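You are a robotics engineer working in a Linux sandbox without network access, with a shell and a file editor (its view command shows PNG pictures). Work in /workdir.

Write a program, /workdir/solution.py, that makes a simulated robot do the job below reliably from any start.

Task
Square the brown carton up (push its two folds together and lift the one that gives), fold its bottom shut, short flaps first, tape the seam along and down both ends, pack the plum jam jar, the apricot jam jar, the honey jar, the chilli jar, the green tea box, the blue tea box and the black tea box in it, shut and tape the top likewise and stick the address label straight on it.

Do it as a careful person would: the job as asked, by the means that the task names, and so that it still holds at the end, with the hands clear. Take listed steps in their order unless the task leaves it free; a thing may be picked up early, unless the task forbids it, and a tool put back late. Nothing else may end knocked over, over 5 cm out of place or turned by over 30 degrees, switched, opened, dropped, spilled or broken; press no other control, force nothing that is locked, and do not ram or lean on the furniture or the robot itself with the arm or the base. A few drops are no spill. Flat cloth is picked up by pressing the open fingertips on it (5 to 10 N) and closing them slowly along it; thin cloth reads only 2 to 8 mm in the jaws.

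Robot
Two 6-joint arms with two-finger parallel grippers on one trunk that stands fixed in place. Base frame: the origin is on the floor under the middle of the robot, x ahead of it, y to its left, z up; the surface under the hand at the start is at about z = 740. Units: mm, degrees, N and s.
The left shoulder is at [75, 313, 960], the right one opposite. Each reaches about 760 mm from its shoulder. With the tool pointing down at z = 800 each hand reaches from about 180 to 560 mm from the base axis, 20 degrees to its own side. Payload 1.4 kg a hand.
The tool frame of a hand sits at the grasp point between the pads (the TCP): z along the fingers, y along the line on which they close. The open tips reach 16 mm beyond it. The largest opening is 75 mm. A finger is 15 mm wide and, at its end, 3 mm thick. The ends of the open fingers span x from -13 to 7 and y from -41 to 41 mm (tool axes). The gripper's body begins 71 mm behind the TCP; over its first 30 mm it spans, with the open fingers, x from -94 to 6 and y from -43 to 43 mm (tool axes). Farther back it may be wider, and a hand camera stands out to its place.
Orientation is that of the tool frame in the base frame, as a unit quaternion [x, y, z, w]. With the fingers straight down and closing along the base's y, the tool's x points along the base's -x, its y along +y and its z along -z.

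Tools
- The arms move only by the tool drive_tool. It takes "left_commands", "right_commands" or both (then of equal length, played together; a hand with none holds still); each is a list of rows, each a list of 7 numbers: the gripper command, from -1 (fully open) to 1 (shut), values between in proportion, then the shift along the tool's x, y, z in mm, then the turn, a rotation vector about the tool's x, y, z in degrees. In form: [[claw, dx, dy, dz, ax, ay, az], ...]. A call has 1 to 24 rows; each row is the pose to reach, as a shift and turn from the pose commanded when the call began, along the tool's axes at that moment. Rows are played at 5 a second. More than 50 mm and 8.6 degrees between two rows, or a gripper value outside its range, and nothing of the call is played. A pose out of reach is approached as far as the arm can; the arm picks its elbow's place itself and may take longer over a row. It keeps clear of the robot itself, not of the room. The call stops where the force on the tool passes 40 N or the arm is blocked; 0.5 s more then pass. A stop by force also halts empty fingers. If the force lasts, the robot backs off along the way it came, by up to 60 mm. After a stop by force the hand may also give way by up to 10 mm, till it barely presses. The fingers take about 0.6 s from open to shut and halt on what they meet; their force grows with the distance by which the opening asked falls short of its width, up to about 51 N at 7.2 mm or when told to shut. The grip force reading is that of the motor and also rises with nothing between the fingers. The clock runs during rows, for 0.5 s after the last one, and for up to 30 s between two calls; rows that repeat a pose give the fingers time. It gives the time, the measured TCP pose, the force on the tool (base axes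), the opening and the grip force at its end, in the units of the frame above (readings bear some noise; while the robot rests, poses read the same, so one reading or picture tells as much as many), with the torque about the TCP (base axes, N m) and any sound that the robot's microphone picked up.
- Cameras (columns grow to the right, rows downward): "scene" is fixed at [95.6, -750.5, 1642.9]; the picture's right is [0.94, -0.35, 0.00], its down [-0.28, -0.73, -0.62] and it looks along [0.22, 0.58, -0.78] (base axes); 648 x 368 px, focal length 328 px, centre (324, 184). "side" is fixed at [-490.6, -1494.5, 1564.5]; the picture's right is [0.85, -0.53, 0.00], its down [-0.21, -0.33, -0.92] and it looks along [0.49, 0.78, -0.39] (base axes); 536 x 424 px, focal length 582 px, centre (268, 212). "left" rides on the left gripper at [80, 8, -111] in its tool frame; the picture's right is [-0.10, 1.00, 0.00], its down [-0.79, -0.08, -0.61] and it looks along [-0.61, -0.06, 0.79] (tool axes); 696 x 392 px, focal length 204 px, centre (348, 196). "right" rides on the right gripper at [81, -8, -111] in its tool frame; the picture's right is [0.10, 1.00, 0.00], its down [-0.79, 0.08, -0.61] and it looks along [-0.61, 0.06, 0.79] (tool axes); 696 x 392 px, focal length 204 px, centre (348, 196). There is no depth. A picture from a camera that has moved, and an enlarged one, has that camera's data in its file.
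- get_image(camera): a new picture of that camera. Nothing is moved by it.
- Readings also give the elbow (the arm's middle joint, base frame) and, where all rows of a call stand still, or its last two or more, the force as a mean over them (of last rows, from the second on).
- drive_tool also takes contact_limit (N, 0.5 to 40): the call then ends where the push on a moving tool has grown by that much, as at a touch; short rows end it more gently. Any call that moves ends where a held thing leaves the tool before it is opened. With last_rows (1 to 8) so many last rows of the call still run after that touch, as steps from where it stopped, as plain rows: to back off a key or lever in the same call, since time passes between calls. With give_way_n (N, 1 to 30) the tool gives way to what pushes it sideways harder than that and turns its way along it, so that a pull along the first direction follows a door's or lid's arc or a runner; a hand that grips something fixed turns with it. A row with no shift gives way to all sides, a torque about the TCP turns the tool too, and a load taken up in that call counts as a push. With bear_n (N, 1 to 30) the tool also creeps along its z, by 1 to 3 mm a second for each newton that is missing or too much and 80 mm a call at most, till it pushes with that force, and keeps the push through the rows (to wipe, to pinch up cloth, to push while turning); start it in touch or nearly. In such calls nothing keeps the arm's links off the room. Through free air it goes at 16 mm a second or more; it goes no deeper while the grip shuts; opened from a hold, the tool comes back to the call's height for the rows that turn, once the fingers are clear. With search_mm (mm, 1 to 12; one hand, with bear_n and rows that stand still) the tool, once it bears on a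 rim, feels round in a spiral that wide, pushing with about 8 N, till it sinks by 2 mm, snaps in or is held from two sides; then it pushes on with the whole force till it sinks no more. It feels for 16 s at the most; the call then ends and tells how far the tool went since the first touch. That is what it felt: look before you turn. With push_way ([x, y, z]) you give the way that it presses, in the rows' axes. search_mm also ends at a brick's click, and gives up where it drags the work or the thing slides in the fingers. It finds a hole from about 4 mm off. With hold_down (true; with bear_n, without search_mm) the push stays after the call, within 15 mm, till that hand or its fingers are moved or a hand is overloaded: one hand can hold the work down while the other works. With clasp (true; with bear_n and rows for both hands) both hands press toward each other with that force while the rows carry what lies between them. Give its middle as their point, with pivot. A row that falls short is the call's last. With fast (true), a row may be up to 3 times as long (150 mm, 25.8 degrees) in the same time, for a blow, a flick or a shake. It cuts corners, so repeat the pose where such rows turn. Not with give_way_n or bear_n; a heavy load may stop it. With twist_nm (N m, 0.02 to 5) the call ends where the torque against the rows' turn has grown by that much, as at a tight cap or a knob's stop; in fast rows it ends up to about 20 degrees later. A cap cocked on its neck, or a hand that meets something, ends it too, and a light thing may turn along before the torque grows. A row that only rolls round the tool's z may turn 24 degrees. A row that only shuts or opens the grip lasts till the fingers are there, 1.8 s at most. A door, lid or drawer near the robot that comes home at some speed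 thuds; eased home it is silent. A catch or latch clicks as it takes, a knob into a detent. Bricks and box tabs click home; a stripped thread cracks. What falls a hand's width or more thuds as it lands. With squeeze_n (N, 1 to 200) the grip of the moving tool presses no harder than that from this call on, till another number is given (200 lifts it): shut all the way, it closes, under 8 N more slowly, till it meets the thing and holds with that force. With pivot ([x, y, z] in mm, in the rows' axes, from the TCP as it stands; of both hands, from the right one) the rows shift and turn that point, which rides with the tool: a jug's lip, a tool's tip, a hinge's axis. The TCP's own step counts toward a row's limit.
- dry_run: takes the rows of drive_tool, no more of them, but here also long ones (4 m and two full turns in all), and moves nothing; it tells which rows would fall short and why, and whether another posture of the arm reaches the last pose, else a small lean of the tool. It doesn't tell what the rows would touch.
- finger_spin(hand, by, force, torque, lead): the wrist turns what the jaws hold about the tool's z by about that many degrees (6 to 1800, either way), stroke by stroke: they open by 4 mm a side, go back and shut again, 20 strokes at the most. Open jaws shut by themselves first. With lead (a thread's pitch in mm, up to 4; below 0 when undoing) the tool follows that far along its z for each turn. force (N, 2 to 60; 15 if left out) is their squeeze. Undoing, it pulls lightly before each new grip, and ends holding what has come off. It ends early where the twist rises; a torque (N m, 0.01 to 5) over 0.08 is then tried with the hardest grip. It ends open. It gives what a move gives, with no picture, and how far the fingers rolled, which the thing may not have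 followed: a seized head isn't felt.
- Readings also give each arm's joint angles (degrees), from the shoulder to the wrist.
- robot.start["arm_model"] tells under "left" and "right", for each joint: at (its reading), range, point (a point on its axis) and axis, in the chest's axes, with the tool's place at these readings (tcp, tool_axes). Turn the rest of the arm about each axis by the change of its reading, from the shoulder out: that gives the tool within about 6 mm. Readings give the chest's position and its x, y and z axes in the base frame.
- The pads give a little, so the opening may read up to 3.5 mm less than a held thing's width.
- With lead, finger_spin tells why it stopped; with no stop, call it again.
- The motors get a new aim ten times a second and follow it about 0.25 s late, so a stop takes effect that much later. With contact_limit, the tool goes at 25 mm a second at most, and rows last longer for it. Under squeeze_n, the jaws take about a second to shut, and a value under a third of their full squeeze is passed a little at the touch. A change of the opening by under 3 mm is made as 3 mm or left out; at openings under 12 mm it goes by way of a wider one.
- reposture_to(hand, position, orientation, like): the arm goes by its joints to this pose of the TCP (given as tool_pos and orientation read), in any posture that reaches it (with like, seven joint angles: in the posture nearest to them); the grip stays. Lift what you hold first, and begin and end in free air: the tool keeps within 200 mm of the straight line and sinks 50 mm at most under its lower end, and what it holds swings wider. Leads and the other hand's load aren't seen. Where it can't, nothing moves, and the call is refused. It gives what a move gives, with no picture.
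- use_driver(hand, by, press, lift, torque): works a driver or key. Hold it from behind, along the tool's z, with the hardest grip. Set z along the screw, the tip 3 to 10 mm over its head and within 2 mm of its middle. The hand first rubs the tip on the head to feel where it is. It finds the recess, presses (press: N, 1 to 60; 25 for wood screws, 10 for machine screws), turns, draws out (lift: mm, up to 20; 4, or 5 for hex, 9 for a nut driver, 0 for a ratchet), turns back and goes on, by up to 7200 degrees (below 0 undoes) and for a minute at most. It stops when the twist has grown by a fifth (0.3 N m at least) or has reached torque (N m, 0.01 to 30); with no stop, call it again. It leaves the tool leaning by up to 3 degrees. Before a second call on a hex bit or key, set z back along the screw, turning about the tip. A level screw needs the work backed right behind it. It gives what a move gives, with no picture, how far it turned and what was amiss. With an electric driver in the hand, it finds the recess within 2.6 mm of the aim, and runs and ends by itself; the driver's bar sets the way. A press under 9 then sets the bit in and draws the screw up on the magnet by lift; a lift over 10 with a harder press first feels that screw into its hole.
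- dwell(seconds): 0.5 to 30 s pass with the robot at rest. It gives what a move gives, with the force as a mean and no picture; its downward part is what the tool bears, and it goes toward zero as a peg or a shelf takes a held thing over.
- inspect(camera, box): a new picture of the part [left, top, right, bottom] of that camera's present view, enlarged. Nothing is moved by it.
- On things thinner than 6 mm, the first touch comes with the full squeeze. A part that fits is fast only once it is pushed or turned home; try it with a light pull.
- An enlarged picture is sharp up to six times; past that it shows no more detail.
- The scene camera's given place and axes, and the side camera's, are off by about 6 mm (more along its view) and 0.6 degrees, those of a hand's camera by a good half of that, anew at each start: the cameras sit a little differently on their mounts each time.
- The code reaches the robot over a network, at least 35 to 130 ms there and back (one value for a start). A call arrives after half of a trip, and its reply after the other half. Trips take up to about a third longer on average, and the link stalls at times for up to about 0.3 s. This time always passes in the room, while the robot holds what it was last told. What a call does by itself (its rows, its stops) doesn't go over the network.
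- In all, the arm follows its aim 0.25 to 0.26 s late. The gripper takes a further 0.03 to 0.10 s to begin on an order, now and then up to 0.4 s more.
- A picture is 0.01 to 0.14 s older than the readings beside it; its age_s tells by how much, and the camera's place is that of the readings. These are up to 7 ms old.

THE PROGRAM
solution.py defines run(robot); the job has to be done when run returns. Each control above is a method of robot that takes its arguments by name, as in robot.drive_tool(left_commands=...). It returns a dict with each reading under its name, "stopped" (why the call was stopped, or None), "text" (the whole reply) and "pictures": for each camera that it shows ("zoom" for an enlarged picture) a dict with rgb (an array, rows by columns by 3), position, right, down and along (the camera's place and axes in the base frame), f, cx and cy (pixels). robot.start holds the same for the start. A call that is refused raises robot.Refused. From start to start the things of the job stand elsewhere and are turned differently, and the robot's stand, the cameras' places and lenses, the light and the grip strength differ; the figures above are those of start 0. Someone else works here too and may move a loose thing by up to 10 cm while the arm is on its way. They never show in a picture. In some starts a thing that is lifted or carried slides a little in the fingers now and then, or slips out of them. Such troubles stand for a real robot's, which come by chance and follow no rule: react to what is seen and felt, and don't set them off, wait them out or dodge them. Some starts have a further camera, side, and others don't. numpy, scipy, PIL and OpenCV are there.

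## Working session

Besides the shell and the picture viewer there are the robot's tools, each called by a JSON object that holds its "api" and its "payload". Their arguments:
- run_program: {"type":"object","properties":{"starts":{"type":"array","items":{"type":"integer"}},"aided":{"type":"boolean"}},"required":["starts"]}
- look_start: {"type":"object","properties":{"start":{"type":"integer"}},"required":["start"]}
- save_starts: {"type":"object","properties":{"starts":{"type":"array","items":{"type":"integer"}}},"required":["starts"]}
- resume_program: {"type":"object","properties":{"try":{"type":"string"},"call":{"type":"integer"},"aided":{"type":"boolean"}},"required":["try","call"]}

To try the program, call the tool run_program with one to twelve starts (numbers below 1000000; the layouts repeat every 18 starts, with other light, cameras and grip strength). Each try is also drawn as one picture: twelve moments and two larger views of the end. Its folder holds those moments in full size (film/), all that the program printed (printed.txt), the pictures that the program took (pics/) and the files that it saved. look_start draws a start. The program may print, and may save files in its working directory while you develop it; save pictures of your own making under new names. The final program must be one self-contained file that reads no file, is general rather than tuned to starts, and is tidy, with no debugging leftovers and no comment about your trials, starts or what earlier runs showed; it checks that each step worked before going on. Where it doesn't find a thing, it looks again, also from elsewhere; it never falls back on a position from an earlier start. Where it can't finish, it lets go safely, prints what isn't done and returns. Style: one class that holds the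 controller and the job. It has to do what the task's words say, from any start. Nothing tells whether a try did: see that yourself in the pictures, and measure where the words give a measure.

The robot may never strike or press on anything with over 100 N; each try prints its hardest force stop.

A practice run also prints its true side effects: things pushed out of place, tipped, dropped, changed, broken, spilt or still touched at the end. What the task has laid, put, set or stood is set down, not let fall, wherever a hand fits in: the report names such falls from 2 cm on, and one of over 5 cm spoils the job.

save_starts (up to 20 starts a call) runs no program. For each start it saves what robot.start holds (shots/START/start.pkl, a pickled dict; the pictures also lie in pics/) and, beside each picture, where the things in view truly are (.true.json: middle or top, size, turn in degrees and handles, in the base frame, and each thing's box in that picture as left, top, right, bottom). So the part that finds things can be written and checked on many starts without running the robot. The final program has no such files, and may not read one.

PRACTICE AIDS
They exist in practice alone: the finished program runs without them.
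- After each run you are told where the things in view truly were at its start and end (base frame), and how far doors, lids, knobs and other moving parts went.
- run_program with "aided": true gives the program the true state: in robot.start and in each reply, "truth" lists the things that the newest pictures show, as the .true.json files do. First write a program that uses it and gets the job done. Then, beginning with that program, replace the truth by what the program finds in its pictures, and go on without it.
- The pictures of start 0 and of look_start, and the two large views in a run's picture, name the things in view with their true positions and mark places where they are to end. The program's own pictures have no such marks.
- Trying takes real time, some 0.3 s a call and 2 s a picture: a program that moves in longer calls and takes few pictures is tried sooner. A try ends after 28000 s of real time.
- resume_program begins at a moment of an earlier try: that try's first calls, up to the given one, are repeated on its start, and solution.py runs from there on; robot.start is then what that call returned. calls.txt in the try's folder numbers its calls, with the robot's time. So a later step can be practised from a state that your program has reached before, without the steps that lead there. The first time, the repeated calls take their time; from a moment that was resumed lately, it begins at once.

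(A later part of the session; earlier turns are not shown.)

```bash
cd /workdir; cat src/e_sight.py src/f_goods.py
```

```text
    # ------------------------------------------------------------ what stands where

    def surroundings(self):
        """The leaflet, the wall and what stands on the neighbouring tables."""
        near, middle, half = (self.table.near, self.table.middle, 240) if self.table else (160, 0, 450)
        aside = 845 if self.table else 700
        return [Block(vec(near + 515, middle - 15, 873), rot(Y, 33), vec(5, half, 162)),
                Block(vec(near + 720, 0, 1000), np.eye(3), vec(100, 1000, 600)),
                Block(vec(500, middle + aside, TABLE), np.eye(3), vec(400, 220, 110)),
                Block(vec(500, middle - aside - 150, TABLE), np.eye(3), vec(400, 220, 100))]

    def things(self, but=None):
        """The things of the job that no hand has, as blocks."""
        away = [id(thing) for thing in (but, self.left.held, self.right.held)]
        blocks = [good_block(good) for good in self.goods if id(good) not in away]
        if self.carton and self.carton is not but:
            x, stance = self.carton.x, self.carton.stance
            blocks += panels(x, stance) if stance else [block_at(x, (0, 0, 7), (137, 205, 7))]
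        if self.gun and id(self.gun) not in away:
            blocks += gun_blocks(self.gun.x)
        if self.label and self.label is not but:
            blocks.append(block_at(self.label.x, (12, 0, 38), (75, 60, 38)))
        return blocks

    def obstacles(self):
        unseen = [] if self.surveyed else [Block(vec(500, 0, TABLE), np.eye(3), vec(350, 750, 75))]
        return self.surroundings() + self.things() + unseen

    def on_table(self, p, margin):
        x, y = p[..., 0] - self.table.near, p[..., 1] - self.table.middle
        return (x > margin) & (abs(y) < 615 - margin) & (x < np.where(abs(y + 15) < 210 + margin, 430, 615) - margin)

    # ------------------------------------------------------------ finding things

    def survey(self):
        """Calibrate both arms on the flat carton, then find the table and all that is on it."""
        self.rest(self.right, self.left)
        views, guess, yaws = [self.photo(arm) for arm in self.arms], vec(430, -20, 0), np.arange(-60., 61, 5)
        spread = (.5, .7, .7, 3, 1.5, 3, 10, 10, 10, 3, 3, 6, .4, .4, .4)

        def calibrated(x):
            self.left.errors, self.right.errors = x[3:18], x[18:]
            for view in views:
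                self.aim_camera(view)
            return flat_carton(x)

        for _ in range(3):
            guess = scan(views, "board", flat_carton, guess, (200, 220), yaws, step=20)[0][0]
            views = []
            for arm in (self.right, self.left):
                views += self.photos(arm, vec(*guess[:2], TABLE), 310, 12, rises=(48, 90), spread=True)
                self.rest(arm)
            starts = scan(views, "board", flat_carton, guess, (140, 140), yaws, step=20, count=2)
            best = max((fit(views, "board", calibrated, np.r_[x, np.zeros(30)], (30, 30, 10, *spread, *spread),
                            reaches=(30, 25, 18, 12, 8, 5, 3, 3)) for x, _ in starts), key=lambda one: one.support)
            sound = best.support > .75 and (best.matched < .4 * best.seen).sum() < 3
            calibrated(best.x * sound)
            for arm in self.arms:
                arm.aim = self.pose(arm)._replace(grip=SHUT)
            if sound:
                break
        else:
            raise RuntimeError("the flat carton is not to be seen")
        self.carton = SimpleNamespace(name="the carton", x=best.x[:3], stance=None)
        views += self.photos(self.right, vec(430, -430, TABLE), 380, 3)
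        self.rest(self.right)
        views += self.photos(self.left, vec(470, 330, TABLE), 400, 4)
        chart = carve(views, "white", 0)
        ahead, across = np.median(chart[:, 60:-60], 1), np.median(chart[50:90, 200:], 0)
        self.table = SimpleNamespace(near=GRID[2 + (ahead[4:] - ahead[:-4])[:60].argmax(), 0, 0],
                                     middle=GRID[0, 202 + (across[4:] - across[:-4]).argmin(), 1] - 615)
        self.rest(self.left)
        side = vec(self.table.near + 180, self.table.middle - 400, 0)
        self.gun = SimpleNamespace(name="the tape gun", x=side)
        self.find_gun(views[24:27], 250)
        self.gun.home = self.gun.x
        self.label = SimpleNamespace(name="the label", x=side)
        self.find_label(views[24:27], 250)
        self.find_goods(views)
        self.surveyed = True

    def locate(self, thing, name, shape, spread, views, span, turn, step, arms=None, tries=3):
        """Fit a thing's place to pictures, searching a span round its last one; else look from elsewhere."""
        others = [corners(block) for block in self.things(thing)]
        yaws = thing.x[2] + np.arange(-turn, turn + 1., 8)
        for attempt in range(tries):
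            if attempt:
                views = self.views_of(np.vstack(shape(thing.x)).mean(0), arms or [self.right], 1 + attempt)
            starts = [thing.x] + [x for x, _ in scan(views, name, shape, thing.x, (span, span), yaws, others, step, 2)]
            fits = [fit(views, name, shape, x, spread, others, (step + 2, 7, 4, 3)) for x in starts]
            best = max(fits, key=lambda one: one.matched.sum() * one.support)
            if best.support > .6 - .07 * attempt and best.errors[:2].max() < 3:
                thing.x = best.x
                return best
        raise RuntimeError(f"{thing.name} is not to be seen")

    def views_of(self, target, arms, count=1, distance=340, rises=(45, 80)):
        views = []
        for arm in arms:
            views += self.photos(arm, target, distance, count, rises=rises)
            if len(arms) > 1:
                self.rest(arm)
        return views

    def find_gun(self, views, span=110):
        self.locate(self.gun, "red", gun_shape, (15, 15, 10), views, span, 176 if span > 150 else 32, 10)

    def find_label(self, views, span=110):
        self.locate(self.label, "white", label_shape, (15, 15, 10), views, span, 64 if span > 150 else 32, 8)

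    def carton_shape(self, x):
        return [corners(block) for block in panels(x, self.carton.stance)] if self.carton.stance else flat_carton(x)

    def find_carton(self, *arms, views=None, flaps=8):
        """Measure the carton's place, shear and upper flaps, by the cameras of the given hands."""
        carton = self.carton
        spread = (20, 20, 8, 8 if carton.stance.lower == 0 else .3, *[flaps] * 4) if carton.stance else (20, 20, 8)
        views = views or self.views_of(np.vstack(self.carton_shape(carton.x)).mean(0), arms, 3 - len(arms))
        return self.locate(carton, "board", self.carton_shape, spread, views, 120, 32, 12, arms=arms)

    def find_goods(self, views):
        """Find the goods that are not on the list, looking over the table part by part if need be."""
        spots = ((200, 350), (380, 400), (250, 50), (250, -250), (150, 450), (400, 200))
        for ahead, aside in (*spots, (None, None)):
            for name, count in GOODS.items():
                missing = count - sum(good.look == name for good in self.goods)
                for merit, good in self.candidates(views, name, missing) if missing else ():
                    free = all(length(good.x[:2] - other.x[:2]) > 38 for other in self.goods)
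                    if missing and free and merit > .3:
                        self.goods.append(good)
                        missing -= 1
            if len(self.goods) == sum(GOODS.values()):
                return
            if ahead:
                arm, target = self.left if aside > 0 else self.right, vec(self.table.near + ahead, aside, TABLE)
                self.rest(self.other(arm))
                views = views[-8:] + self.photos(arm, target, 360, 3)
        raise RuntimeError("not all the goods are to be seen")

    def candidates(self, views, name, count):
        """Goods of one look that the pictures may show, standing or lying, the likeliest first."""
        others, found = [corners(block) for block in self.things()], []
        for size in JAR if name == "gold" else TEA:
            height = 60 if size is JAR[0] else 23
            yaws = np.arange(0, 1 if size is JAR[0] else 360 if name == "gold" else 180, 15.)
            for p in peaks(carve(views, name, height, others) * self.on_table(GRID, 10), count + 2):
                good = SimpleNamespace(name="a good", look=name, size=size, floor=0.0, packed=False)
                near = [view for view in views if not sample(view.hidden, project(view, p + Z * height), 1.0)]
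                near = sorted(near, key=lambda view: length((view.p - p) * (1, 1, .3)))[:5]
                if len(near) > 1:
                    x, score = scan(near, name, good_shape(good), p * (1, 1, 0), (30, 30), yaws, others, 5)[0]
                    result = fit(near, name, good_shape(good), x, (10, 10, 20), others, (6, 4, 3))
                    good.x = result.x
                    found.append(((score + result.support) / 2 - (.1 if standing(good) else .2), good))
        return sorted(found, key=lambda entry: -entry[0])

    # ------------------------------------------------------------ where the work is done

    def spot(self, name):
        """Where the carton stands for each part of the job, within both hands' reach and on the table."""
        near = self.table.near
        if name == "packing":
            ahead = max(390, near + 115) - 60
            aside = np.sqrt(430 ** 2 - ahead ** 2)
            return vec(60 + ahead, 300 - aside, heading(vec(aside, ahead)))
        return {"folding": vec(max(415, near + 120), -55, 10), "taping": vec(max(425, near + 120), -65, 54),
                "turning": vec(max(435, near + 130), -50, 0), "closing": vec(max(428, near + 115), -60, 54)}[name]

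    def reserved(self):
        """The room that the carton still needs on the table."""
        blocks = [block_at(self.spot("packing"), (0, 0, 50), (105, 140, 50))]
        if self.carton.stance is not UPRIGHT:
            blocks.append(block_at(self.spot("turning"), (10, -15, 50), (195, 165, 50)))
        if self.carton.stance is None:
            blocks.append(block_at(self.carton.x, (10, -37, 50), (175, 135, 50)))
        return blocks

    def low_passes(self, arm):
        """Poses close over the table that an arm still has to go through with the carton."""
        flat, poses = self.carton.x, []
        if self.carton.stance is None:
            if arm is self.left:
                poses += [brace(213, 0), brace(207, 15, 0, 30), brace(145, 12, 0, 35), brace(80, 8, 0, 60, -15)]
            else:
                poses += [lifter(-215, 3), lifting(30, 0), lifting(60, 0), overbending(90), lifter(-245, 190)]
            poses = [placed(pose, flat) for pose in poses]
            start = shifted(flat, -30, -37) if flat[0] > 410 else self.spot("folding") + (10, 0, -10)
            poses += [placed(clasping(arm.side, half, 32), start, 90) for half in (122, 150)]
        if self.carton.stance is not UPRIGHT:
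            poses += [placed(clasping(arm.side, half, 25), self.spot("turning") - (20, 0, 0), 120) for half in (87, 115)]
        return poses

    def swept(self, arm):
        """The balls of an arm in all its low passes."""
        q = [self.solve(arm, pose) for pose in self.low_passes(arm)]
        return np.hstack(self.outline(arm, vec(*q), SHUT)).reshape(-1, 4) if q else np.zeros((0, 4))

    def leeway(self, blocks, arm):
        """How far each block is from the carton's reserved room and an arm's low passes."""
        zones, balls = self.reserved(), self.swept(arm)
        return vec(*[min(gap(balls, block).min(initial=999) - 4,
                         *[gap(np.c_[corners(block), np.zeros(8)], zone).min() for zone in zones]) for block in blocks])

    # ------------------------------------------------------------ taking and putting

    def take(self, arm, thing, pose, width, squeeze, balls, **load):
        """Shut the fingers on a thing at a pose and lift it off the table. balls is its outline."""
        self.drive(arm, pose, step=15, settle=1)
        if abs(self.jaws(arm, SHUT, squeeze) + 1.5 - width) > 5:
            raise RuntimeError(f"the {arm.name} hand has missed {thing.name}")
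        arm.held, arm.source, arm.girth = thing, pose, self.width(arm)
        self.carry(arm, np.c_[(balls[:, :3] - pose.p) @ pose.R, balls[:, 3]], **load)
        self.drive(arm, self.reachable(arm, moved(pose, 40 * Z, grip=SHUT)), step=15)
        self.check_hold(arm)

    def check_hold(self, arm):
        if self.width(arm) < arm.girth - 6:
            raise RuntimeError(f"{arm.held.name} has left the {arm.name} hand")

    def put(self, arm, pose, opening):
        """Set down what a hand holds close above a pose, let go and draw back."""
        pose = pose._replace(grip=SHUT)
        self.drive(arm, self.reachable(arm, moved(pose, 20 * Z)), step=20, settle=1)
        self.check_hold(arm)
        self.drive(arm, moved(pose, -3 * Z), step=7, hold=1)
        self.carry(arm)
        self.drive(arm, pose, hold=1)
        arm.held = None
        self.jaws(arm, min(arm.girth + opening, OPEN))
        self.drive(arm, self.reachable(arm, moved(pose, 45 * Z, grip=None)), step=15, hold=1)

    def grips(self, good, tilts, depth, packing=False):
        """The ways to take a good, the roomiest first: room, its axes as it would stand, the hand in them."""
        if not standing(good):
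            yaws, tilts, axes = (0,) if good.look == "gold" else (0, 180), (50, 58), frame(X, Z)
        else:
            yaws, axes = range(0, 360, 10 if good.look == "gold" else 180 if packing else 90), np.eye(3)
        ways = [(rot(Z, yaw) @ axes, on_good(good.size.max() / 2, tilt, depth)) for yaw, tilt in product(yaws, tilts)]
        poses = [self.hand_on(good, *way) for way in ways]
        blocks = self.surroundings() + self.things(good)
        room = np.minimum(self.room(self.left, poses, blocks, 70), self.room(self.left, [
            self.reachable(self.left, moved(pose, 45 * Z)) for pose in poses], blocks, 70))
        return sorted(((each, *way) for each, way in zip(room, ways)), key=lambda way: -way[0])

    @staticmethod
    def hand_on(good, axes, hand):
        return placed(Pose(axes @ hand.p, axes @ hand.R), good.x, good.floor + good.size[2] / 2)

    def take_good(self, good, axes, hand):
        arm, was = self.left, good.x
        hover = self.reachable(arm, moved(self.hand_on(good, axes, hand), 50 * Z, grip=70))
        self.move(arm, hover, hold=2)
        self.check_good(good, [self.photo(arm)])
        if length(good.x[:2] - was[:2]) > 22:
            raise RuntimeError("a good is not where it was")
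        self.stay(arm, hover)
        pose, block = self.hand_on(good, axes, hand), good_block(good)
        self.drive(arm, self.reachable(arm, moved(pose, 30 * Z)), step=20, settle=1)
        width = 46 if good.look == "gold" else abs(axes[:, 1]) @ good.size
        self.take(arm, good, pose, width, 20, np.c_[corners(block, -14), np.full(8, 16)])

    def check_good(self, good, views):
        """Measure a good anew; if it isn't there, strike it off the list."""
        turn = .01 if good.size is JAR[0] else 10
        try:
            self.locate(good, good.look, good_shape(good), (8, 8, turn), views, 20, 0, 5, [self.left], 2)
        except RuntimeError:
            self.forget(good)
            raise

    def forget(self, good):
        self.goods = [other for other in self.goods if other is not good]

    def set_aside(self, good):
        """Stand a good on a free spot, within easy reach if there is one."""
        spots = GRID[::4, ::4].reshape(-1, 3)
        reach = length((spots - shoulder(-1))[:, :2])
        keep = self.on_table(spots, 42) & (reach > 230) & (reach < 600) & (spots[:, 1] > 100)
        spots, reach = spots[keep], reach[keep]
        blocks, balls = self.things(good), np.c_[spots + 35 * Z, np.full(len(spots), 32)]
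        free = np.min([gap(balls, block) for block in blocks], 0)
        clear = self.leeway([Block(spot + 35 * Z, np.eye(3), vec(30, 30, 35)) for spot in spots], self.left)
        merit = np.minimum(free, 42) - .15 * np.maximum(reach - 480, 0) - 99 * ((clear < 14) | (free < 15))
        merit -= .01 * length(spots[:, :2] - good.x[:2])
        order = [k for k in np.argsort(-merit)[:40] if merit[k] > -50]
        options, tilts, final = [], set(), on_good(good.size.max() / 2, -8, 14)
        for room, axes, hand in self.grips(good, range(0, 70, 10), 25):
            if room > 3 and order and round(hand.R[2, 2], 2) not in tilts:
                tilts.add(round(hand.R[2, 2], 2))
                places = [(k, vec(*spots[k, :2], yaw)) for k in order for yaw in range(0, 360, 20)]
                crosswise = 90 * (good.look != "gold" and abs(axes[:, 1]) @ good.size > 46)
                putting, *packing = (
                    self.room(self.left, [placed(pose, x + (0, 0, turn), good.size.max() / 2) for _, x in places],
                              self.surroundings() + blocks, 68)
                    for pose, turn in ((hand, 0), (final, crosswise), (final, crosswise + 180)))
                options += [(2 * min(room, there, 18) + np.clip(later, -30, 20) + merit[k], axes, hand, x, crosswise)
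                            for there, later, (k, x) in zip(putting, np.maximum(*packing), places) if there > 3]
        if not options:
            raise RuntimeError("there is no way to move a good")
        _, axes, hand, x, crosswise = max(options, key=lambda option: option[0])
        self.take_good(good, axes, hand)
        pose = placed(hand, x, good.size.max() / 2)
        self.move(self.left, self.reachable(self.left, moved(pose, 45 * Z)), step=30)
        self.put(self.left, pose, 22)
        good.x, good.size = x + (0, 0, crosswise), (JAR if good.look == "gold" else TEA)[0]
        self.check_good(good, [self.photo(self.left)])

    def all_goods(self):
        if len(self.goods) < sum(GOODS.values()):
            self.find_goods([])
        return [good for good in self.goods if not good.packed]

    def make_room(self):
        """Move the goods that are in the way of the work on the carton."""
        for _ in range(10):
            goods = self.all_goods()
            leeway = self.leeway([good_block(good) for good in goods], self.left)
            if leeway.min(initial=99) > 6:
                return self.rest(self.left)
            self.set_aside(max((good for good, each in zip(goods, leeway) if each <= 6),
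                               key=lambda good: self.grips(good, range(0, 70, 20), 25)[0][0]))
        raise RuntimeError("there is no room for the carton")

    def pack_next(self, post):
        """Pack one good, jars first, or bring one within reach that can't be packed from where it is."""
        arm, goods = self.left, self.all_goods()
        ready = [(*self.grips(good, (-8,), 14, True)[0], good) for good in goods if standing(good)]
        jars = [good for good in goods if good.look == "gold"]
        ready = [way for way in ready if way[0] > 8 and (way[-1].look == "gold" or not jars)]
        if not ready:
            return self.set_aside(max(jars or goods, key=lambda good: self.grips(good, range(0, 70, 20), 25)[0][0]))
        _, axes, hand, good = max(ready, key=lambda way: way[0])
        done = sum(other.packed and (other.look == "gold") == bool(jars) for other in self.goods)
        x, y, yaw = SLOTS["jar" if jars else "tea"][done]
        floor = 7 if abs(y) > 20 else 3.5
        self.take_good(good, axes, hand)
        self.stay(self.right, post)
        self.find_carton(self.right, views=[self.photo(self.right)])
        self.stay(self.right, post)
        slot = shifted(self.carton.x, x, y, yaw)
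        pose = placed(hand, slot, floor + good.size[2] / 2)
        over = shifted(self.carton.x, .85 * x, np.clip(y, 0, 75))
        shaft = [self.reachable(arm, Pose(vec(*where[:2], TABLE + z), pose.R))
                 for where, z in ((over, 285), (over, 210), (slot, 150))]
        self.move(arm, shaft[0], step=35)
        self.drive(arm, shaft[1:], step=20)
        self.put(arm, pose, 12)
        good.x, good.floor, good.packed = slot, floor, True
        self.drive(arm, shaft[:0:-1])

    def pack(self):
        self.rest(self.left)
        post = self.viewpoints(self.right, vec(*self.carton.x[:2], TABLE + 90), 420, rises=(30, 50), turns=(-130, -70))[0]
        self.stay(self.right, post)
        for _ in range(20):
            if sum(good.packed for good in self.goods) == sum(GOODS.values()):
                return self.rest(self.left, self.right)
            self.attempt(self.pack_next, [self.left], post)
        raise RuntimeError("the goods don't come within reach")
```

```bash
cd /workdir; cat src/d_views.py src/dev.py tools/m.py src/mk.sh; cat tools/tr.py tools/p.sh; cat /tmp/e.py /tmp/sq.py
```

```text
    # ------------------------------------------------------------ taking pictures

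    def viewpoints(self, arm, target, distance, count=1, rises=(50, 90), turns=(0, 360), spread=False):
        """Poses from which the hand camera shows a target clear of the fingers.

        A single one lies near the arm's present posture; several lie far from each other, in
        the eye's place or, with spread, in the joints.
        """
        n = 1500
        rise = self.random.uniform(*rises, n)
        gaze = -level(self.random.uniform(*turns, n)) * cos(rise)[:, None] - Z * sin(rise)[:, None]
        eye = target - gaze * distance * self.random.uniform(.9, 1.1, (n, 1))
        R = frame(gaze, level(self.random.uniform(0, 360, n))) @ frame(vec(-sin(17), 0, cos(17)), X).T
        p = eye - R @ arm.camera.p
        q = self.exact(arm, p, R)
        keep = np.flatnonzero(slack(q) > 8)
        keep = keep[self.clearance(arm, q[keep], SHUT, self.obstacles()) > 35] if len(keep) else keep
        if not len(keep):
            raise RuntimeError(f"the {arm.name} hand finds no place to look from")
        here = self.solve(arm, arm.aim)
        chosen = [keep[length(q[keep] - here).argmin()]]
        place = q * (1, 1, 1, 1.5, 1.5, .8) if spread else eye
        while len(chosen) < count:
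            chosen.append(keep[length(place[keep, None] - place[chosen]).min(1).argmax()])
        tour = chosen[:1]
        for _ in chosen[1:]:
            tour.append(min(set(chosen) - set(tour), key=lambda k: abs(q[k] - q[tour[-1]]).max(), default=tour[0]))
        return [Pose(p[k], R[k]) for k in tour]

    def aim_camera(self, view):
        """Set a view's place and axes from its joint readings and the arm's calibration."""
        arm = view.arm
        p, R = self.true_pose(arm, view.q)[:2]
        view.p = p + R @ (arm.camera.p + arm.errors[9:12])
        view.R = R @ Rotation.from_rotvec(arm.errors[12:], degrees=True).as_matrix() @ arm.camera.R
        return view

    def photo(self, arm):
        """A picture of a hand camera, with its place, its colours and what the robot hides in it."""
        picture = self.call("get_image", camera=arm.name)["pictures"][arm.name]
        R = camera_axes(picture) @ arm.camera.R.T
        q = inverse(arm.side, picture["position"] - R @ arm.camera.p, R) + PLAY * arm.way
        view = SimpleNamespace(arm=arm, q=q, rgb=picture["rgb"], f=picture["f"],
                               middle=vec(picture["cx"], picture["cy"]))
        view.robot = [(each, self.joints(each), self.width(each)) for each in self.arms]
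        return self.develop(self.aim_camera(view))

    def develop(self, view):
        parts = []
        for arm, q, width in view.robot:
            own = arm is view.arm
            groups = self.outline(arm, (view.q if own else q + SAG * gravity(q))[None], width)
            for balls in groups[:4] + groups[5:] if own else groups:
                reach = balls[0, :, None, 3:] * .9 + (0 if own else 10)
                parts.append((balls[0, :, None, :3] + reach * CUBE @ view.R.T).reshape(-1, 3))
        view.hidden = cover(view, parts, 6)
        rgb = cv2.GaussianBlur(view.rgb.astype(np.float32), (0, 0), .7)
        table = project(view, vec(*product(range(330, 600, 10), range(-580, 480, 10), (TABLE,))))
        colours = sample(rgb, table[sample(view.hidden, table, 1.0) == 0])
        colours = colours[colours.max(1) < 250]
        if len(colours) > 300:
            colours = colours[colours[:, 2] >= np.percentile(colours[:, 2], 70)]
            view.arm.casts.append(np.median(colours / (colours[:, 2:] + 1), axis=0))
        colour = rgb / np.median(view.arm.casts or [np.ones(3)], axis=0)
        view.colour = (colour / (np.percentile(colour[..., 2], 92) + 1)).astype(np.float32)
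        return view

    def photos(self, arm, target, distance, count=1, **options):
        views = []
        for pose in self.viewpoints(arm, target, distance, count, **options):
            self.move(arm, pose._replace(grip=SHUT), hold=2)
            views.append(self.photo(arm))
        return views


# ================= development harness (not part of the final program)
import pickle, traceback
np.set_printoptions(precision=1, suppress=True, linewidth=200)
import io
CONST = [LYING, BOTTOM_UP, ON_END, UPRIGHT, *JAR, *TEA, MOVING_GRIP, TAPING_GRIP]
class Pk(pickle.Pickler):
    def persistent_id(s, o):
        for k, c in enumerate(CONST):
            if o is c: return k
        if isinstance(o, Pose): return ('Pose', tuple(o))
        if isinstance(o, Block): return ('Block', tuple(o))
class Un(pickle.Unpickler):
    def persistent_load(s, i): return CONST[i] if isinstance(i, int) else globals()[i[0]](*i[1])
def dumps(o): b = io.BytesIO(); Pk(b).dump(o); return b.getvalue()
class Dev(Packer):
    def __init__(s, robot, state=None):
        s.n = 0; s.truth = {}; s.shots = []; s.trace = []
        if state:
            d = Un(io.BytesIO(bytes.fromhex(state))).load(); s.__dict__.update(d); s.robot = robot; s.reply = robot.start; s.shots = []; s.trace = []
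        else: super().__init__(robot)
        s.note(robot.start)
    def note(s, r):
        for t in r.get('truth') or []: s.truth[t['name']] = t
    def call(s, control, **kw):
        s.n += 1; r = super().call(control, **kw); s.note(r)
        if control in ('drive_tool', 'dwell', 'reposture_to'):
            fr = [f for f in traceback.extract_stack() if f.name not in ('go', 'work', 'drive', 'send', 'call', 'approach', 'roll', '<lambda>')]
            s.trace.append(dict(n=s.n, t=r['time'], where=f'{fr[-2].name}/{fr[-1].name}:{fr[-1].lineno}', moved=[a.name for a in s.arms if a.name + '_commands' in kw],
                                arms={a.name: dict(p=s.pose(a).p, R=s.pose(a).R, aim=tuple(a.aim), q=s.joints(a), F=r[a.name + '_wrist_force'], w=s.width(a), command=tuple(a.command)) for a in s.arms},
                                truth={t['name']: {a: t[a] for a in ('centre', 'yaw', 'tilt', 'now', 'handles') if a in t} for t in r.get('truth') or []}, site=s.site))
            for l in r['text'].split('\n'):
                if l.strip() and not l.startswith(('left_', 'right_', 'chest', 'time', 'left joints', 'right joints', 'stops so far')) and l.replace('heard:', '').replace('rip', '').strip(', '): print('  ##', s.n, l[:200])
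        return r
    def photo(s, arm):
        v = super().photo(arm)
        s.shots.append(dict(n=s.n, hand=arm.name, q=v.q, f=v.f, middle=v.middle, robot=[(a.name, q, w) for a, q, w in v.robot], errors=[a.errors.copy() for a in s.arms], tag=getattr(s, 'tag', ''),
                            truth={k: {a: t[a] for a in ('centre', 'top', 'yaw', 'tilt', 'now', 'handles') if a in t} for k, t in s.truth.items()}, fresh=[t['name'] for t in s.reply.get('truth') or []],
                            carton=s.carton and (s.carton.x, s.carton.stance and tuple(s.carton.stance)), table=s.table and dict(vars(s.table))))
        return v
    def mark(s, name):
        d = {k: v for k, v in vars(s).items() if k not in ('robot', 'reply', 'shots', 'trace')}
        open(f'state_{name}.txt', 'w').write(f'{s.n} ' + dumps(d).hex())
    def save(s):
        pickle.dump(dict(trace=s.trace, shots=s.shots, camera=[tuple(a.camera[:2]) for a in s.arms], truth=s.truth), open('shots.pkl', 'wb'))
    def show(s, tag='', arms=None):
        for a in arms or s.arms:
            p, R = s.pose(a)[:2]
            print(f"[{s.n}] {tag} t={s.reply['time']:.0f} {a.name[0]} p={p} e={p - a.aim.p} r={rotvec(R @ a.aim.R.T)} F={vec(*s.reply[a.name + '_wrist_force'])} w={s.width(a)} q={s.joints(a).round().astype(int)}")
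    def report(s, name):
        print(f"== {name}: n={s.n} t={s.reply['time']:.0f} shots={len(s.shots)}", flush=True)
    def true_carton(s):
        T = s.truth; c = lambda k: vec(*T[('brown carton ' + k).strip()]['centre'])
        try:
            m = (c('') + c('back wall')) / 2; u = c('left wall') - c('right wall')
            now = {k[13:].replace(' flap', '').replace('bottom', 'b').replace('top', 't').replace(' ', '')[:1] + k.split()[-2][0]: round(t['now']) for k, t in T.items() if k.endswith('flap')}
            return f"true {m.round()} yaw {wrap(heading(u) - 90, 180):.0f} wall {T['brown carton left wall']['now']:.0f} " + ' '.join(f'{k}{v}' for k, v in sorted(now.items(), key=lambda kv: kv[0][::-1]))
        except KeyError: return ''
    def locate(s, thing, *a, **k):
        was = thing.x; r = super().locate(thing, *a, **k); T = s.truth; t = ''
        if thing is s.gun and 'red tape gun' in T: t = f"true {T['red tape gun']['handles'][0]} {T['red tape gun']['yaw']}"
        if thing is s.label and 'address label' in T: t = f"true {T['address label']['centre']} {T['address label']['yaw'] + 90}"
        if thing is s.carton: t = s.true_carton()
        if hasattr(thing, 'look'): t = s.true_good(r.x)
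        print(f"  [{s.n}|{len(s.shots)}] {getattr(thing, 'look', thing.name[4:])} {r.x.round().astype(int)} d={(r.x - was)[:3].round().astype(int)} s={r.support:.2f} {t}")
        return r
    def true_good(s, x):
        G = [(length(vec(*t['centre'][:2]) - x[:2]), k, t) for k, t in s.truth.items() if k.endswith((' jar', 'tea box'))]
        if not G: return ''
        _, k, t = min(G, key=lambda g: g[0]); return f"{k.split()[0]} e={(x[:2] - t['centre'][:2]).round()} z={t['centre'][2]:.0f}" + (f" yaw e={wrap(x[2] - t['yaw'], 180):.0f}" if 'tea' in k else '') + (f" tilt {t['tilt']}" if t['tilt'] else '')
    def recover(s, arms):
        s.show('trouble'); s.mark(f't{s.n}'); super().recover(arms)
    def survey(s):
        super().survey(); print('  table', vars(s.table), 'carton', s.carton.x, '|', '; '.join(s.true_good(g.x) for g in s.goods))
        for a in s.arms: print('  ', a.errors)
def run(robot):
    d = Dev(robot, globals().get('STATE'))
    try: main(d)
    except Exception: print(traceback.format_exc()[-1500:]); d.show('FAIL'); d.mark('fail')
    d.save(); print(' ' * 2500)
def main(d):
    first=getattr(d,'k',0); steps=list(d.steps()) if first else None
    for k,(name,step) in enumerate(d.steps()):
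        if k<first: continue
        if k>globals().get('LAST',99): break
        d.tag=name; step(); d.k=k+1; d.mark(f's{k+1}'); d.report(name)
#!/bin/bash
# mk.sh final | mk.sh MAINFILE [run state]
cd /workdir; cat src/[a-k]_*.py > solution.py
if [ "$1" = final ]; then cat src/z_run.py >> solution.py; exit; fi
cat src/dev.py >> solution.py
if [ -n "$2" ]; then f=$(ls runs/$2*/state_$3.txt); echo "STATE='$(cut -d' ' -f2 $f)'" >> solution.py; echo "resume $(dirname $f) call $(cut -d' ' -f1 $f)"; fi
cat $1 >> solution.py
"""tr.py RUN n0 n1 [thing words]"""
import sys,pickle,glob,numpy as np
from scipy.spatial.transform import Rotation
np.set_printoptions(precision=0,suppress=True,linewidth=200)
D=pickle.load(open(glob.glob(f'/workdir/runs/{sys.argv[1]}*/shots.pkl')[0],'rb')); I=lambda v:str(np.round(v).astype(int).tolist()).replace(' ','')
for e in D['trace']:
    if int(sys.argv[2])<=e['n']<=int(sys.argv[3]):
        o=f"{e['n']} {e['where'].split('/')[-1]}"
        for h in e['moved']:
            a=e['arms'][h]; o+=f" {h[0]}{I(a['p'])} e{I(a['p']-a['aim'][0])} r{np.linalg.norm(Rotation.from_matrix(a['R']@a['aim'][1].T).as_rotvec(degrees=True)):.0f} F{I(a['F'])} w{a['w']:.0f}"
        for w in sys.argv[4:]:
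            if w=='q': o+=''.join(' q'+I(e['arms'][h]['q']) for h in e['moved'])
            for k,t in e['truth'].items():
                if w!='q' and (k.endswith(w) or k.startswith(w)) : o+=f" |{w[:9]} "+(f"{t['now']:.0f}" if 'flap' in k else I(t['centre'])+(f" {t['yaw']:.0f}/{t['tilt']}" if 'yaw' in t else f" {t['now']:.0f}"))
        print(o)
#!/bin/bash
# p.sh RUN [lines] : printed output of all starts of a run
for R in /workdir/runs/$1*; do echo "--- $(basename $R)"; grep -v '^ *$' $R/printed.txt | grep -v '^ *[~^]*$' | grep -v -e 'stops so far' -e '^  File' -e '^    ' | grep -E "${G:-.}" | cut -c1-${W:-230} | tail -${2:-40}; done
def main(d):
    d.survey(); d.park_gun(); d.rest(d.right); d.make_room(); d.mark('pre')
    def true():
        t=d.truth['brown carton']; return shifted(vec(*t['centre'][:2],t['yaw']+90),0,-85)
    d.site=(d.carton.x,0); d.approach(brace(220,150),lifter(-215,150),hold=2); d.find_carton(*d.arms,views=[d.photo(a) for a in d.arms])
    for a in d.arms: d.stay(a,placed(brace(220,150) if a is d.left else lifter(-215,150),*d.site))
    d.call('get_image',camera='scene'); off=d.carton.x-true(); print('off',off)
    C=[(l,r,h) for h in (20,10) for l in (20,30,40) for r in (12,3,-6)]+[(30,22,20),(40,22,20),(30,3,35),(30,-6,35),(30,12,35),(10,3,20),(20,12,20)]
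    for k,(l,r,h) in enumerate(C):
        d.site=(true()+off,0); B=lambda y,z,f=0:brace(y,z,f,l); Lf=lambda y,z,f=0:lifter(y,z,f*unit(vec(0,405,4-z)),r)
        try:
            d.work(B(214,15),Lf(-218,20),settle=1); d.work(B(214,-6),Lf(-218,3),step=6); d.work(B(207,-6,5),Lf(-207,3,5),step=6); d.work(B(207,-6,8),Lf(-204,h,8),step=8)
            out=[]
            for f in (14,18,21,24,27,30,33):
                d.work(B(207,-6,f),Lf(-204,h,f),hold=1); a=d.truth['brown carton left wall']['now']; out.append(f"{a:.0f}")
                if a>3.4: break
            R=rot(Z,d.site[0][2]); tips=[((d.pose(x).p+16*d.pose(x).R[:,2]-(*d.site[0][:2],TABLE))@R).round()[1:] for x in d.arms]
            print('cfg',l,r,h,'OPEN' if a>3.4 else 'shut',f,a,'tilt',d.truth['brown carton']['tilt'],'F',[round(length(vec(*d.reply[x.name+'_wrist_force']))) for x in d.arms],*tips)
            d.work([B(207,-6,4),B(207,-6,2),B(216,10)],[Lf(-204,h,4),Lf(-206,4,2),Lf(-220,12)],step=10)
        except RuntimeError as e:
            print('cfg',l,r,h,'ERR',e)
            for x in d.arms: d.drive(x,moved(x.aim,40*Z)); d.resume(x)
import sys,pickle,glob; sys.path.insert(0,'/workdir')
from solution import *
I=lambda v:str(np.round(v).astype(int).tolist()).replace(' ','')
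for run in sys.argv[1:]:
  for f in sorted(glob.glob(f'/workdir/runs/{run}*/shots.pkl')):
    D=pickle.load(open(f,'rb')); print(f.split('/')[-2]); k=0;last=None
    for e in D['trace']:
        if 'square_up' in e['where'].split('/')[-1] and e['site'] is not None and len(e['moved'])==2:
            x=e['site'][0]; k=k+1 if last is not None and np.array_equal(last,x) else 0; last=x
            if k>int(os.environ.get('K',6)) if (os:=__import__('os')) else 0: continue
            if k<int(os.environ.get('K0',1)): continue
            R=rot(Z,x[2]); o=f" {e['n']}"
            for h in('left','right'):
                a=e['arms'][h]; t=(a['p']+16*a['R'][:,2]-(x[0],x[1],TABLE))@R; ln=a['R'][:,2]@R
                o+=f" {h[0]}{I(t)} ln{I(np.degrees(np.arcsin(ln[:2])))} F{I(vec(*a['F'])@R)}"
            T=e['truth']; c=T.get('brown carton'); w=T.get('brown carton left wall')
            if c: o+=f" | {I((vec(*c['centre'])-(x[0],x[1],TABLE))@R)} y{c['yaw']+90-x[2]:.0f} t{c['tilt']}"
            if w: o+=f" a{w['now']:.0f} lw{w['centre'][2]-740:.0f}"
            print(o)
```

```bash
cd /workdir; G='cfg|##' tools/p.sh 068 70
```

```text
--- 068_start43
  ## 168 stopped in row 3 (right hand): the arm was blocked; the commanded pose is now the measured one
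cfg 20 12 20 ERR stopped in row 3 (right hand): the arm was blocked; the commanded pose is now the measured one
cfg 20 3 20 OPEN 21 6.8 tilt 0 F [24, 19] [205.   1.] [-195.   21.]
cfg 20 -6 20 OPEN 21 6.9 tilt 0 F [23, 20] [203.   1.] [-199.   22.]
  ## 201 stopped in row 3 (right hand): the arm was blocked; the commanded pose is now the measured one
cfg 30 12 20 ERR stopped in row 3 (right hand): the arm was blocked; the commanded pose is now the measured one
cfg 30 3 20 OPEN 18 7.8 tilt 0 F [21, 18] [206.   1.] [-196.   24.]
cfg 30 -6 20 OPEN 18 6.6 tilt 0 F [21, 19] [205.   1.] [-198.   22.]
  ## 233 stopped in row 3 (right hand): the arm was blocked; the commanded pose is now the measured one
cfg 40 12 20 ERR stopped in row 3 (right hand): the arm was blocked; the commanded pose is now the measured one
cfg 40 3 20 OPEN 18 6.9 tilt 0 F [19, 19] [202.   2.] [-200.   21.]
cfg 40 -6 20 OPEN 18 6.3 tilt 0 F [19, 17] [204.   2.] [-200.   21.]
cfg 20 12 10 shut 33 2.8 tilt 0 F [33, 32] [203.   2.] [-191.   12.]
cfg 20 3 10 OPEN 27 3.6 tilt 0 F [29, 26] [203.   1.] [-196.   13.]
  ## 289 stopped in row 3 (right hand): the arm was blocked; the commanded pose is now the measured one
cfg 20 -6 10 ERR stopped in row 3 (right hand): the arm was blocked; the commanded pose is now the measured one
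  ## 305 stopped in row 3 (right hand): the arm was blocked; the commanded pose is now the measured one
cfg 30 12 10 ERR stopped in row 3 (right hand): the arm was blocked; the commanded pose is now the measured one
cfg 30 3 10 OPEN 18 4.0 tilt 0 F [22, 18] [207.   1.] [-197.   12.]
  ## 329 stopped in row 3 (right hand): the arm was blocked; the commanded pose is now the measured one
cfg 30 -6 10 ERR stopped in row 3 (right hand): the arm was blocked; the commanded pose is now the measured one
  ## 345 stopped in row 3 (right hand): the arm was blocked; the commanded pose is now the measured one
cfg 40 12 10 ERR stopped in row 3 (right hand): the arm was blocked; the commanded pose is now the measured one
cfg 40 3 10 OPEN 18 3.7 tilt 0 F [19, 18] [203.   2.] [-200.   12.]
  ## 369 stopped in row 3 (right hand): the arm was blocked (hand on something outside); the commanded pose is now the measured one
cfg 40 -6 10 ERR stopped in row 3 (right hand): the arm was blocked (hand on something outside); the commanded pose is now the measured one
cfg 30 22 20 shut 33 2.0 tilt 0 F [34, 32] [202.   2.] [-191.   26.]
cfg 40 22 20 shut 33 2.0 tilt 0 F [32, 32] [197.   3.] [-196.   25.]
cfg 30 3 35 OPEN 24 12.5 tilt 0 F [25, 22] [204.   1.] [-190.   38.]
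cfg 30 -6 35 OPEN 18 12.6 tilt 0 F [19, 18] [203.   1.] [-196.   38.]
cfg 30 12 35 OPEN 18 11.2 tilt 0 F [17, 16] [204.   1.] [-192.   38.]
cfg 10 3 20 shut 33 2.0 tilt 0 F [2, 1] [66. 54.] [-57.  61.]
cfg 20 12 20 shut 33 2.0 tilt 0 F [2, 2] [88. 59.] [-68.  68.]
--- 068_start46
  ## 161 stopped in row 3 (right hand): the arm was blocked (hand on something outside); the commanded pose is now the measured one
cfg 20 12 20 ERR stopped in row 3 (right hand): the arm was blocked (hand on something outside); the commanded pose is now the measured one
  ## 172 stopped in row 3 (right hand): the arm was blocked (hand on something outside); the commanded pose is now the measured one
cfg 20 3 20 ERR stopped in row 3 (right hand): the arm was blocked (hand on something outside); the commanded pose is now the measured one
  ## 182 stopped in row 4 (right hand): the arm was blocked (hand on something outside); the commanded pose is now the measured one
cfg 20 -6 20 ERR stopped in row 4 (right hand): the arm was blocked (hand on something outside); the commanded pose is now the measured one
  ## 193 stopped in row 3 (right hand): the arm was blocked (hand on something outside); the commanded pose is now the measured one
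cfg 30 12 20 ERR stopped in row 3 (right hand): the arm was blocked (hand on something outside); the commanded pose is now the measured one
  ## 204 stopped in row 3 (right hand): the arm was blocked (hand on something outside); the commanded pose is now the measured one
cfg 30 3 20 ERR stopped in row 3 (right hand): the arm was blocked (hand on something outside); the commanded pose is now the measured one
  ## 214 stopped in row 4 (right hand): the arm was blocked (hand on something outside); the commanded pose is now the measured one
cfg 30 -6 20 ERR stopped in row 4 (right hand): the arm was blocked (hand on something outside); the commanded pose is now the measured one
  ## 225 stopped in row 3 (right hand): the arm was blocked; the commanded pose is now the measured one
cfg 40 12 20 ERR stopped in row 3 (right hand): the arm was blocked; the commanded pose is now the measured one
cfg 40 3 20 OPEN 14 5.5 tilt 0 F [14, 13] [201.   4.] [-201.   23.]
  ## 242 stopped in row 4 (right hand): the arm was blocked (hand on something outside); the commanded pose is now the measured one
cfg 40 -6 20 ERR stopped in row 4 (right hand): the arm was blocked (hand on something outside); the commanded pose is now the measured one
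  ## 253 stopped in row 3 (right hand): the arm was blocked (hand on something outside); the commanded pose is now the measured one
cfg 20 12 10 ERR stopped in row 3 (right hand): the arm was blocked (hand on something outside); the commanded pose is now the measured one
  ## 263 stopped in row 3 (right hand): the arm was blocked (hand on something outside); the commanded pose is now the measured one
cfg 20 3 10 ERR stopped in row 3 (right hand): the arm was blocked (hand on something outside); the commanded pose is now the measured one
  ## 273 stopped in row 4 (right hand): the arm was blocked (hand on something outside); the commanded pose is now the measured one
cfg 20 -6 10 ERR stopped in row 4 (right hand): the arm was blocked (hand on something outside); the commanded pose is now the measured one
  ## 285 stopped in row 3 (right hand): the arm was blocked; the commanded pose is now the measured one
cfg 30 12 10 ERR stopped in row 3 (right hand): the arm was blocked; the commanded pose is now the measured one
  ## 296 stopped in row 3 (right hand): the arm was blocked (hand on something outside); the commanded pose is now the measured one
cfg 30 3 10 ERR stopped in row 3 (right hand): the arm was blocked (hand on something outside); the commanded pose is now the measured one
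  ## 307 stopped in row 3 (right hand): the arm was blocked; the commanded pose is now the measured one
cfg 30 -6 10 ERR stopped in row 3 (right hand): the arm was blocked; the commanded pose is now the measured one
  ## 318 stopped in row 3 (right hand): the arm was blocked (hand on something outside); the commanded pose is now the measured one
cfg 40 12 10 ERR stopped in row 3 (right hand): the arm was blocked (hand on something outside); the commanded pose is now the measured one
  ## 329 stopped in row 3 (right hand): the arm was blocked (hand on something outside); the commanded pose is now the measured one
cfg 40 3 10 ERR stopped in row 3 (right hand): the arm was blocked (hand on something outside); the commanded pose is now the measured one
  ## 340 stopped in row 3 (right hand): the arm was blocked; the commanded pose is now the measured one
cfg 40 -6 10 ERR stopped in row 3 (right hand): the arm was blocked; the commanded pose is now the measured one
cfg 30 22 20 OPEN 33 4.9 tilt 0 F [30, 31] [186.   3.] [-206.   20.]
cfg 40 22 20 OPEN 21 5.2 tilt 0 F [18, 21] [193.   4.] [-207.   21.]
cfg 30 3 35 OPEN 21 11.0 tilt 0 F [20, 21] [192.   4.] [-205.   36.]
cfg 30 -6 35 OPEN 18 12.0 tilt 0 F [18, 18] [197.   2.] [-203.   38.]
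  ## 386 stopped in row 4 (right hand): the force on the tool passed its limit at 40 N (the readings are from after the stop); the commanded pose is now the measured one
cfg 30 12 35 ERR stopped in row 4 (right hand): the force on the tool passed its limit at 40 N (the readings are from after the stop); the commanded pose is now the measured one
  ## 400 stopped in row 3 (right hand): the arm was blocked (hand on something outside); the commanded pose is now the measured one
cfg 10 3 20 ERR stopped in row 3 (right hand): the arm was blocked (hand on something outside); the commanded pose is now the measured one
cfg 20 12 20 OPEN 14 5.4 tilt 0 F [14, 14] [193.   1.] [-211.   20.]
```

```bash
cd /workdir; python3 tools/tr.py 068_start46 148 172 "brown carton left wall" | cut -c1-200; echo; python3 tools/tr.py 068_start43 158 170 | cut -c1-200
```

```text
149 move:883 l[296,318,1023] e[1,-2,3] r0 F[1,0,2] w0 |brown car [501,162,749] 2
150 move:883 r[374,-155,907] e[-2,0,-1] r0 F[0,-1,0] w0
151 move:883 l[497,271,910] e[-1,0,4] r2 F[-4,0,-1] w0 |brown car [501,162,749] 2
155 main:1853 l[487,262,776] e[-5,-3,5] r1 F[-1,1,1] w0 r[361,-163,775] e[-11,-3,-3] r2 F[0,0,0] w0 |brown car [501,162,749] 2
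156 settle:791 l[500,266,772] e[8,1,1] r2 F[-2,0,1] w0 r[382,-154,784] e[10,6,7] r2 F[-1,0,1] w0 |brown car [501,162,749] 2
157 main:1853 l[490,265,755] e[-2,0,5] r1 F[-1,0,2] w0 r[370,-159,762] e[-3,0,1] r0 F[0,0,4] w0 |brown car [501,162,749] 2
158 main:1853 l[489,254,756] e[-1,-4,6] r0 F[2,4,2] w0 r[376,-147,764] e[1,2,4] r0 F[-4,-6,2] w0 |brown car [501,160,749] 2
159 main:1853 l[489,253,756] e[-2,-5,6] r1 F[5,8,3] w0 r[375,-146,776] e[-1,0,-2] r0 F[-2,-6,-2] w0 |brown car [501,160,751] 2
160 main:1856 l[488,251,756] e[-3,-7,6] r1 F[5,13,2] w0 r[375,-144,776] e[-1,2,-1] r1 F[-3,-13,-2] w0 |brown car [501,160,751] 2
161 main:1856 l[489,255,756] e[-1,-3,6] r0 F[1,1,0] w0 r[370,-146,774] e[-6,0,-4] r1 F[0,-1,0] w0 |brown car [500,160,751] 2
162 main:1863 l[491,255,793] e[1,-1,-3] r1 F[1,0,-1] w0 |brown car [497,162,749] 2
163 resume:740 |brown car [497,162,749] 2
164 main:1863 r[381,-140,820] e[10,6,7] r3 F[-1,-1,-2] w0 |brown car [497,162,749] 2
165 resume:740 |brown car [497,162,749] 2
166 main:1853 l[488,267,774] e[1,2,3] r0 F[0,0,1] w0 r[365,-157,777] e[-3,0,0] r1 F[0,-1,1] w0 |brown car [497,162,749] 2
167 settle:791 l[486,263,769] e[-2,-2,-2] r1 F[-2,-1,1] w0 r[372,-158,780] e[4,0,2] r1 F[-2,-2,0] w0 |brown car [497,162,749] 2
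168 main:1853 l[488,263,755] e[1,-2,5] r1 F[0,1,4] w0 r[366,-160,762] e[-2,-2,1] r1 F[-1,0,5] w0 |brown car [497,162,749] 2
169 main:1853 l[486,253,756] e[1,-5,6] r2 F[3,6,0] w0 r[372,-148,762] e[1,-2,2] r0 F[-4,-7,4] w0 |brown car [496,158,749] 2
170 main:1853 l[485,251,756] e[0,-7,6] r2 F[2,8,2] w0 r[369,-146,772] e[-3,-2,-6] r1 F[-2,-8,-2] w0 |brown car [495,158,751] 2
171 main:1856 l[485,249,756] e[-1,-9,6] r2 F[6,14,2] w0 r[366,-143,774] e[-6,1,-4] r1 F[-3,-14,-1] w0 |brown car [494,158,751] 2
172 main:1856 l[486,254,756] e[0,-4,6] r1 F[0,1,1] w0 r[364,-147,772] e[-8,-3,-5] r2 F[-1,-1,0] w0 |brown car [494,158,751] 2

158 settle:791 l[372,206,770] e[6,1,-1] r2 F[-1,1,0] w0 r[407,-235,781] e[10,0,3] r1 F[-2,0,2] w0
159 main:1853 l[364,207,754] e[-2,1,4] r1 F[0,2,5] w0 r[395,-235,759] e[-1,0,-1] r0 F[0,0,1] w0
160 main:1853 l[368,199,755] e[1,1,5] r0 F[-3,6,5] w0 r[393,-219,760] e[-3,5,-1] r2 F[0,-4,3] w0
161 main:1853 l[368,199,755] e[1,1,5] r0 F[-3,10,5] w0 r[393,-217,775] e[-2,4,-3] r1 F[1,-8,-3] w0
162 main:1856 l[368,197,756] e[2,-1,5] r1 F[-5,15,4] w0 r[392,-216,776] e[-3,5,-2] r2 F[1,-13,-2] w0
163 main:1856 l[368,197,756] e[2,-2,6] r1 F[-4,19,5] w0 r[392,-214,776] e[-3,6,-2] r2 F[1,-15,-2] w0
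164 main:1856 l[368,196,756] e[2,-2,6] r1 F[-6,22,4] w0 r[392,-213,776] e[-4,7,-1] r2 F[2,-20,-1] w0
165 main:1856 l[369,195,756] e[2,-3,6] r1 F[-7,25,4] w0 r[391,-213,777] e[-4,8,-1] r2 F[2,-21,-1] w0
166 main:1856 l[369,194,756] e[2,-4,6] r1 F[-6,27,3] w0 r[391,-212,777] e[-5,9,-1] r3 F[3,-25,-1] w0
167 main:1856 l[369,194,757] e[2,-4,6] r1 F[-6,29,3] w0 r[389,-211,777] e[-6,10,0] r3 F[2,-26,0] w0
168 main:1856 l[368,200,756] e[1,2,5] r0 F[0,1,1] w0 r[388,-218,775] e[-7,2,-2] r2 F[1,-2,-1] w0
169 main:1863 l[375,201,795] e[7,1,0] r1 F[0,2,-2] w0
170 resume:740
```

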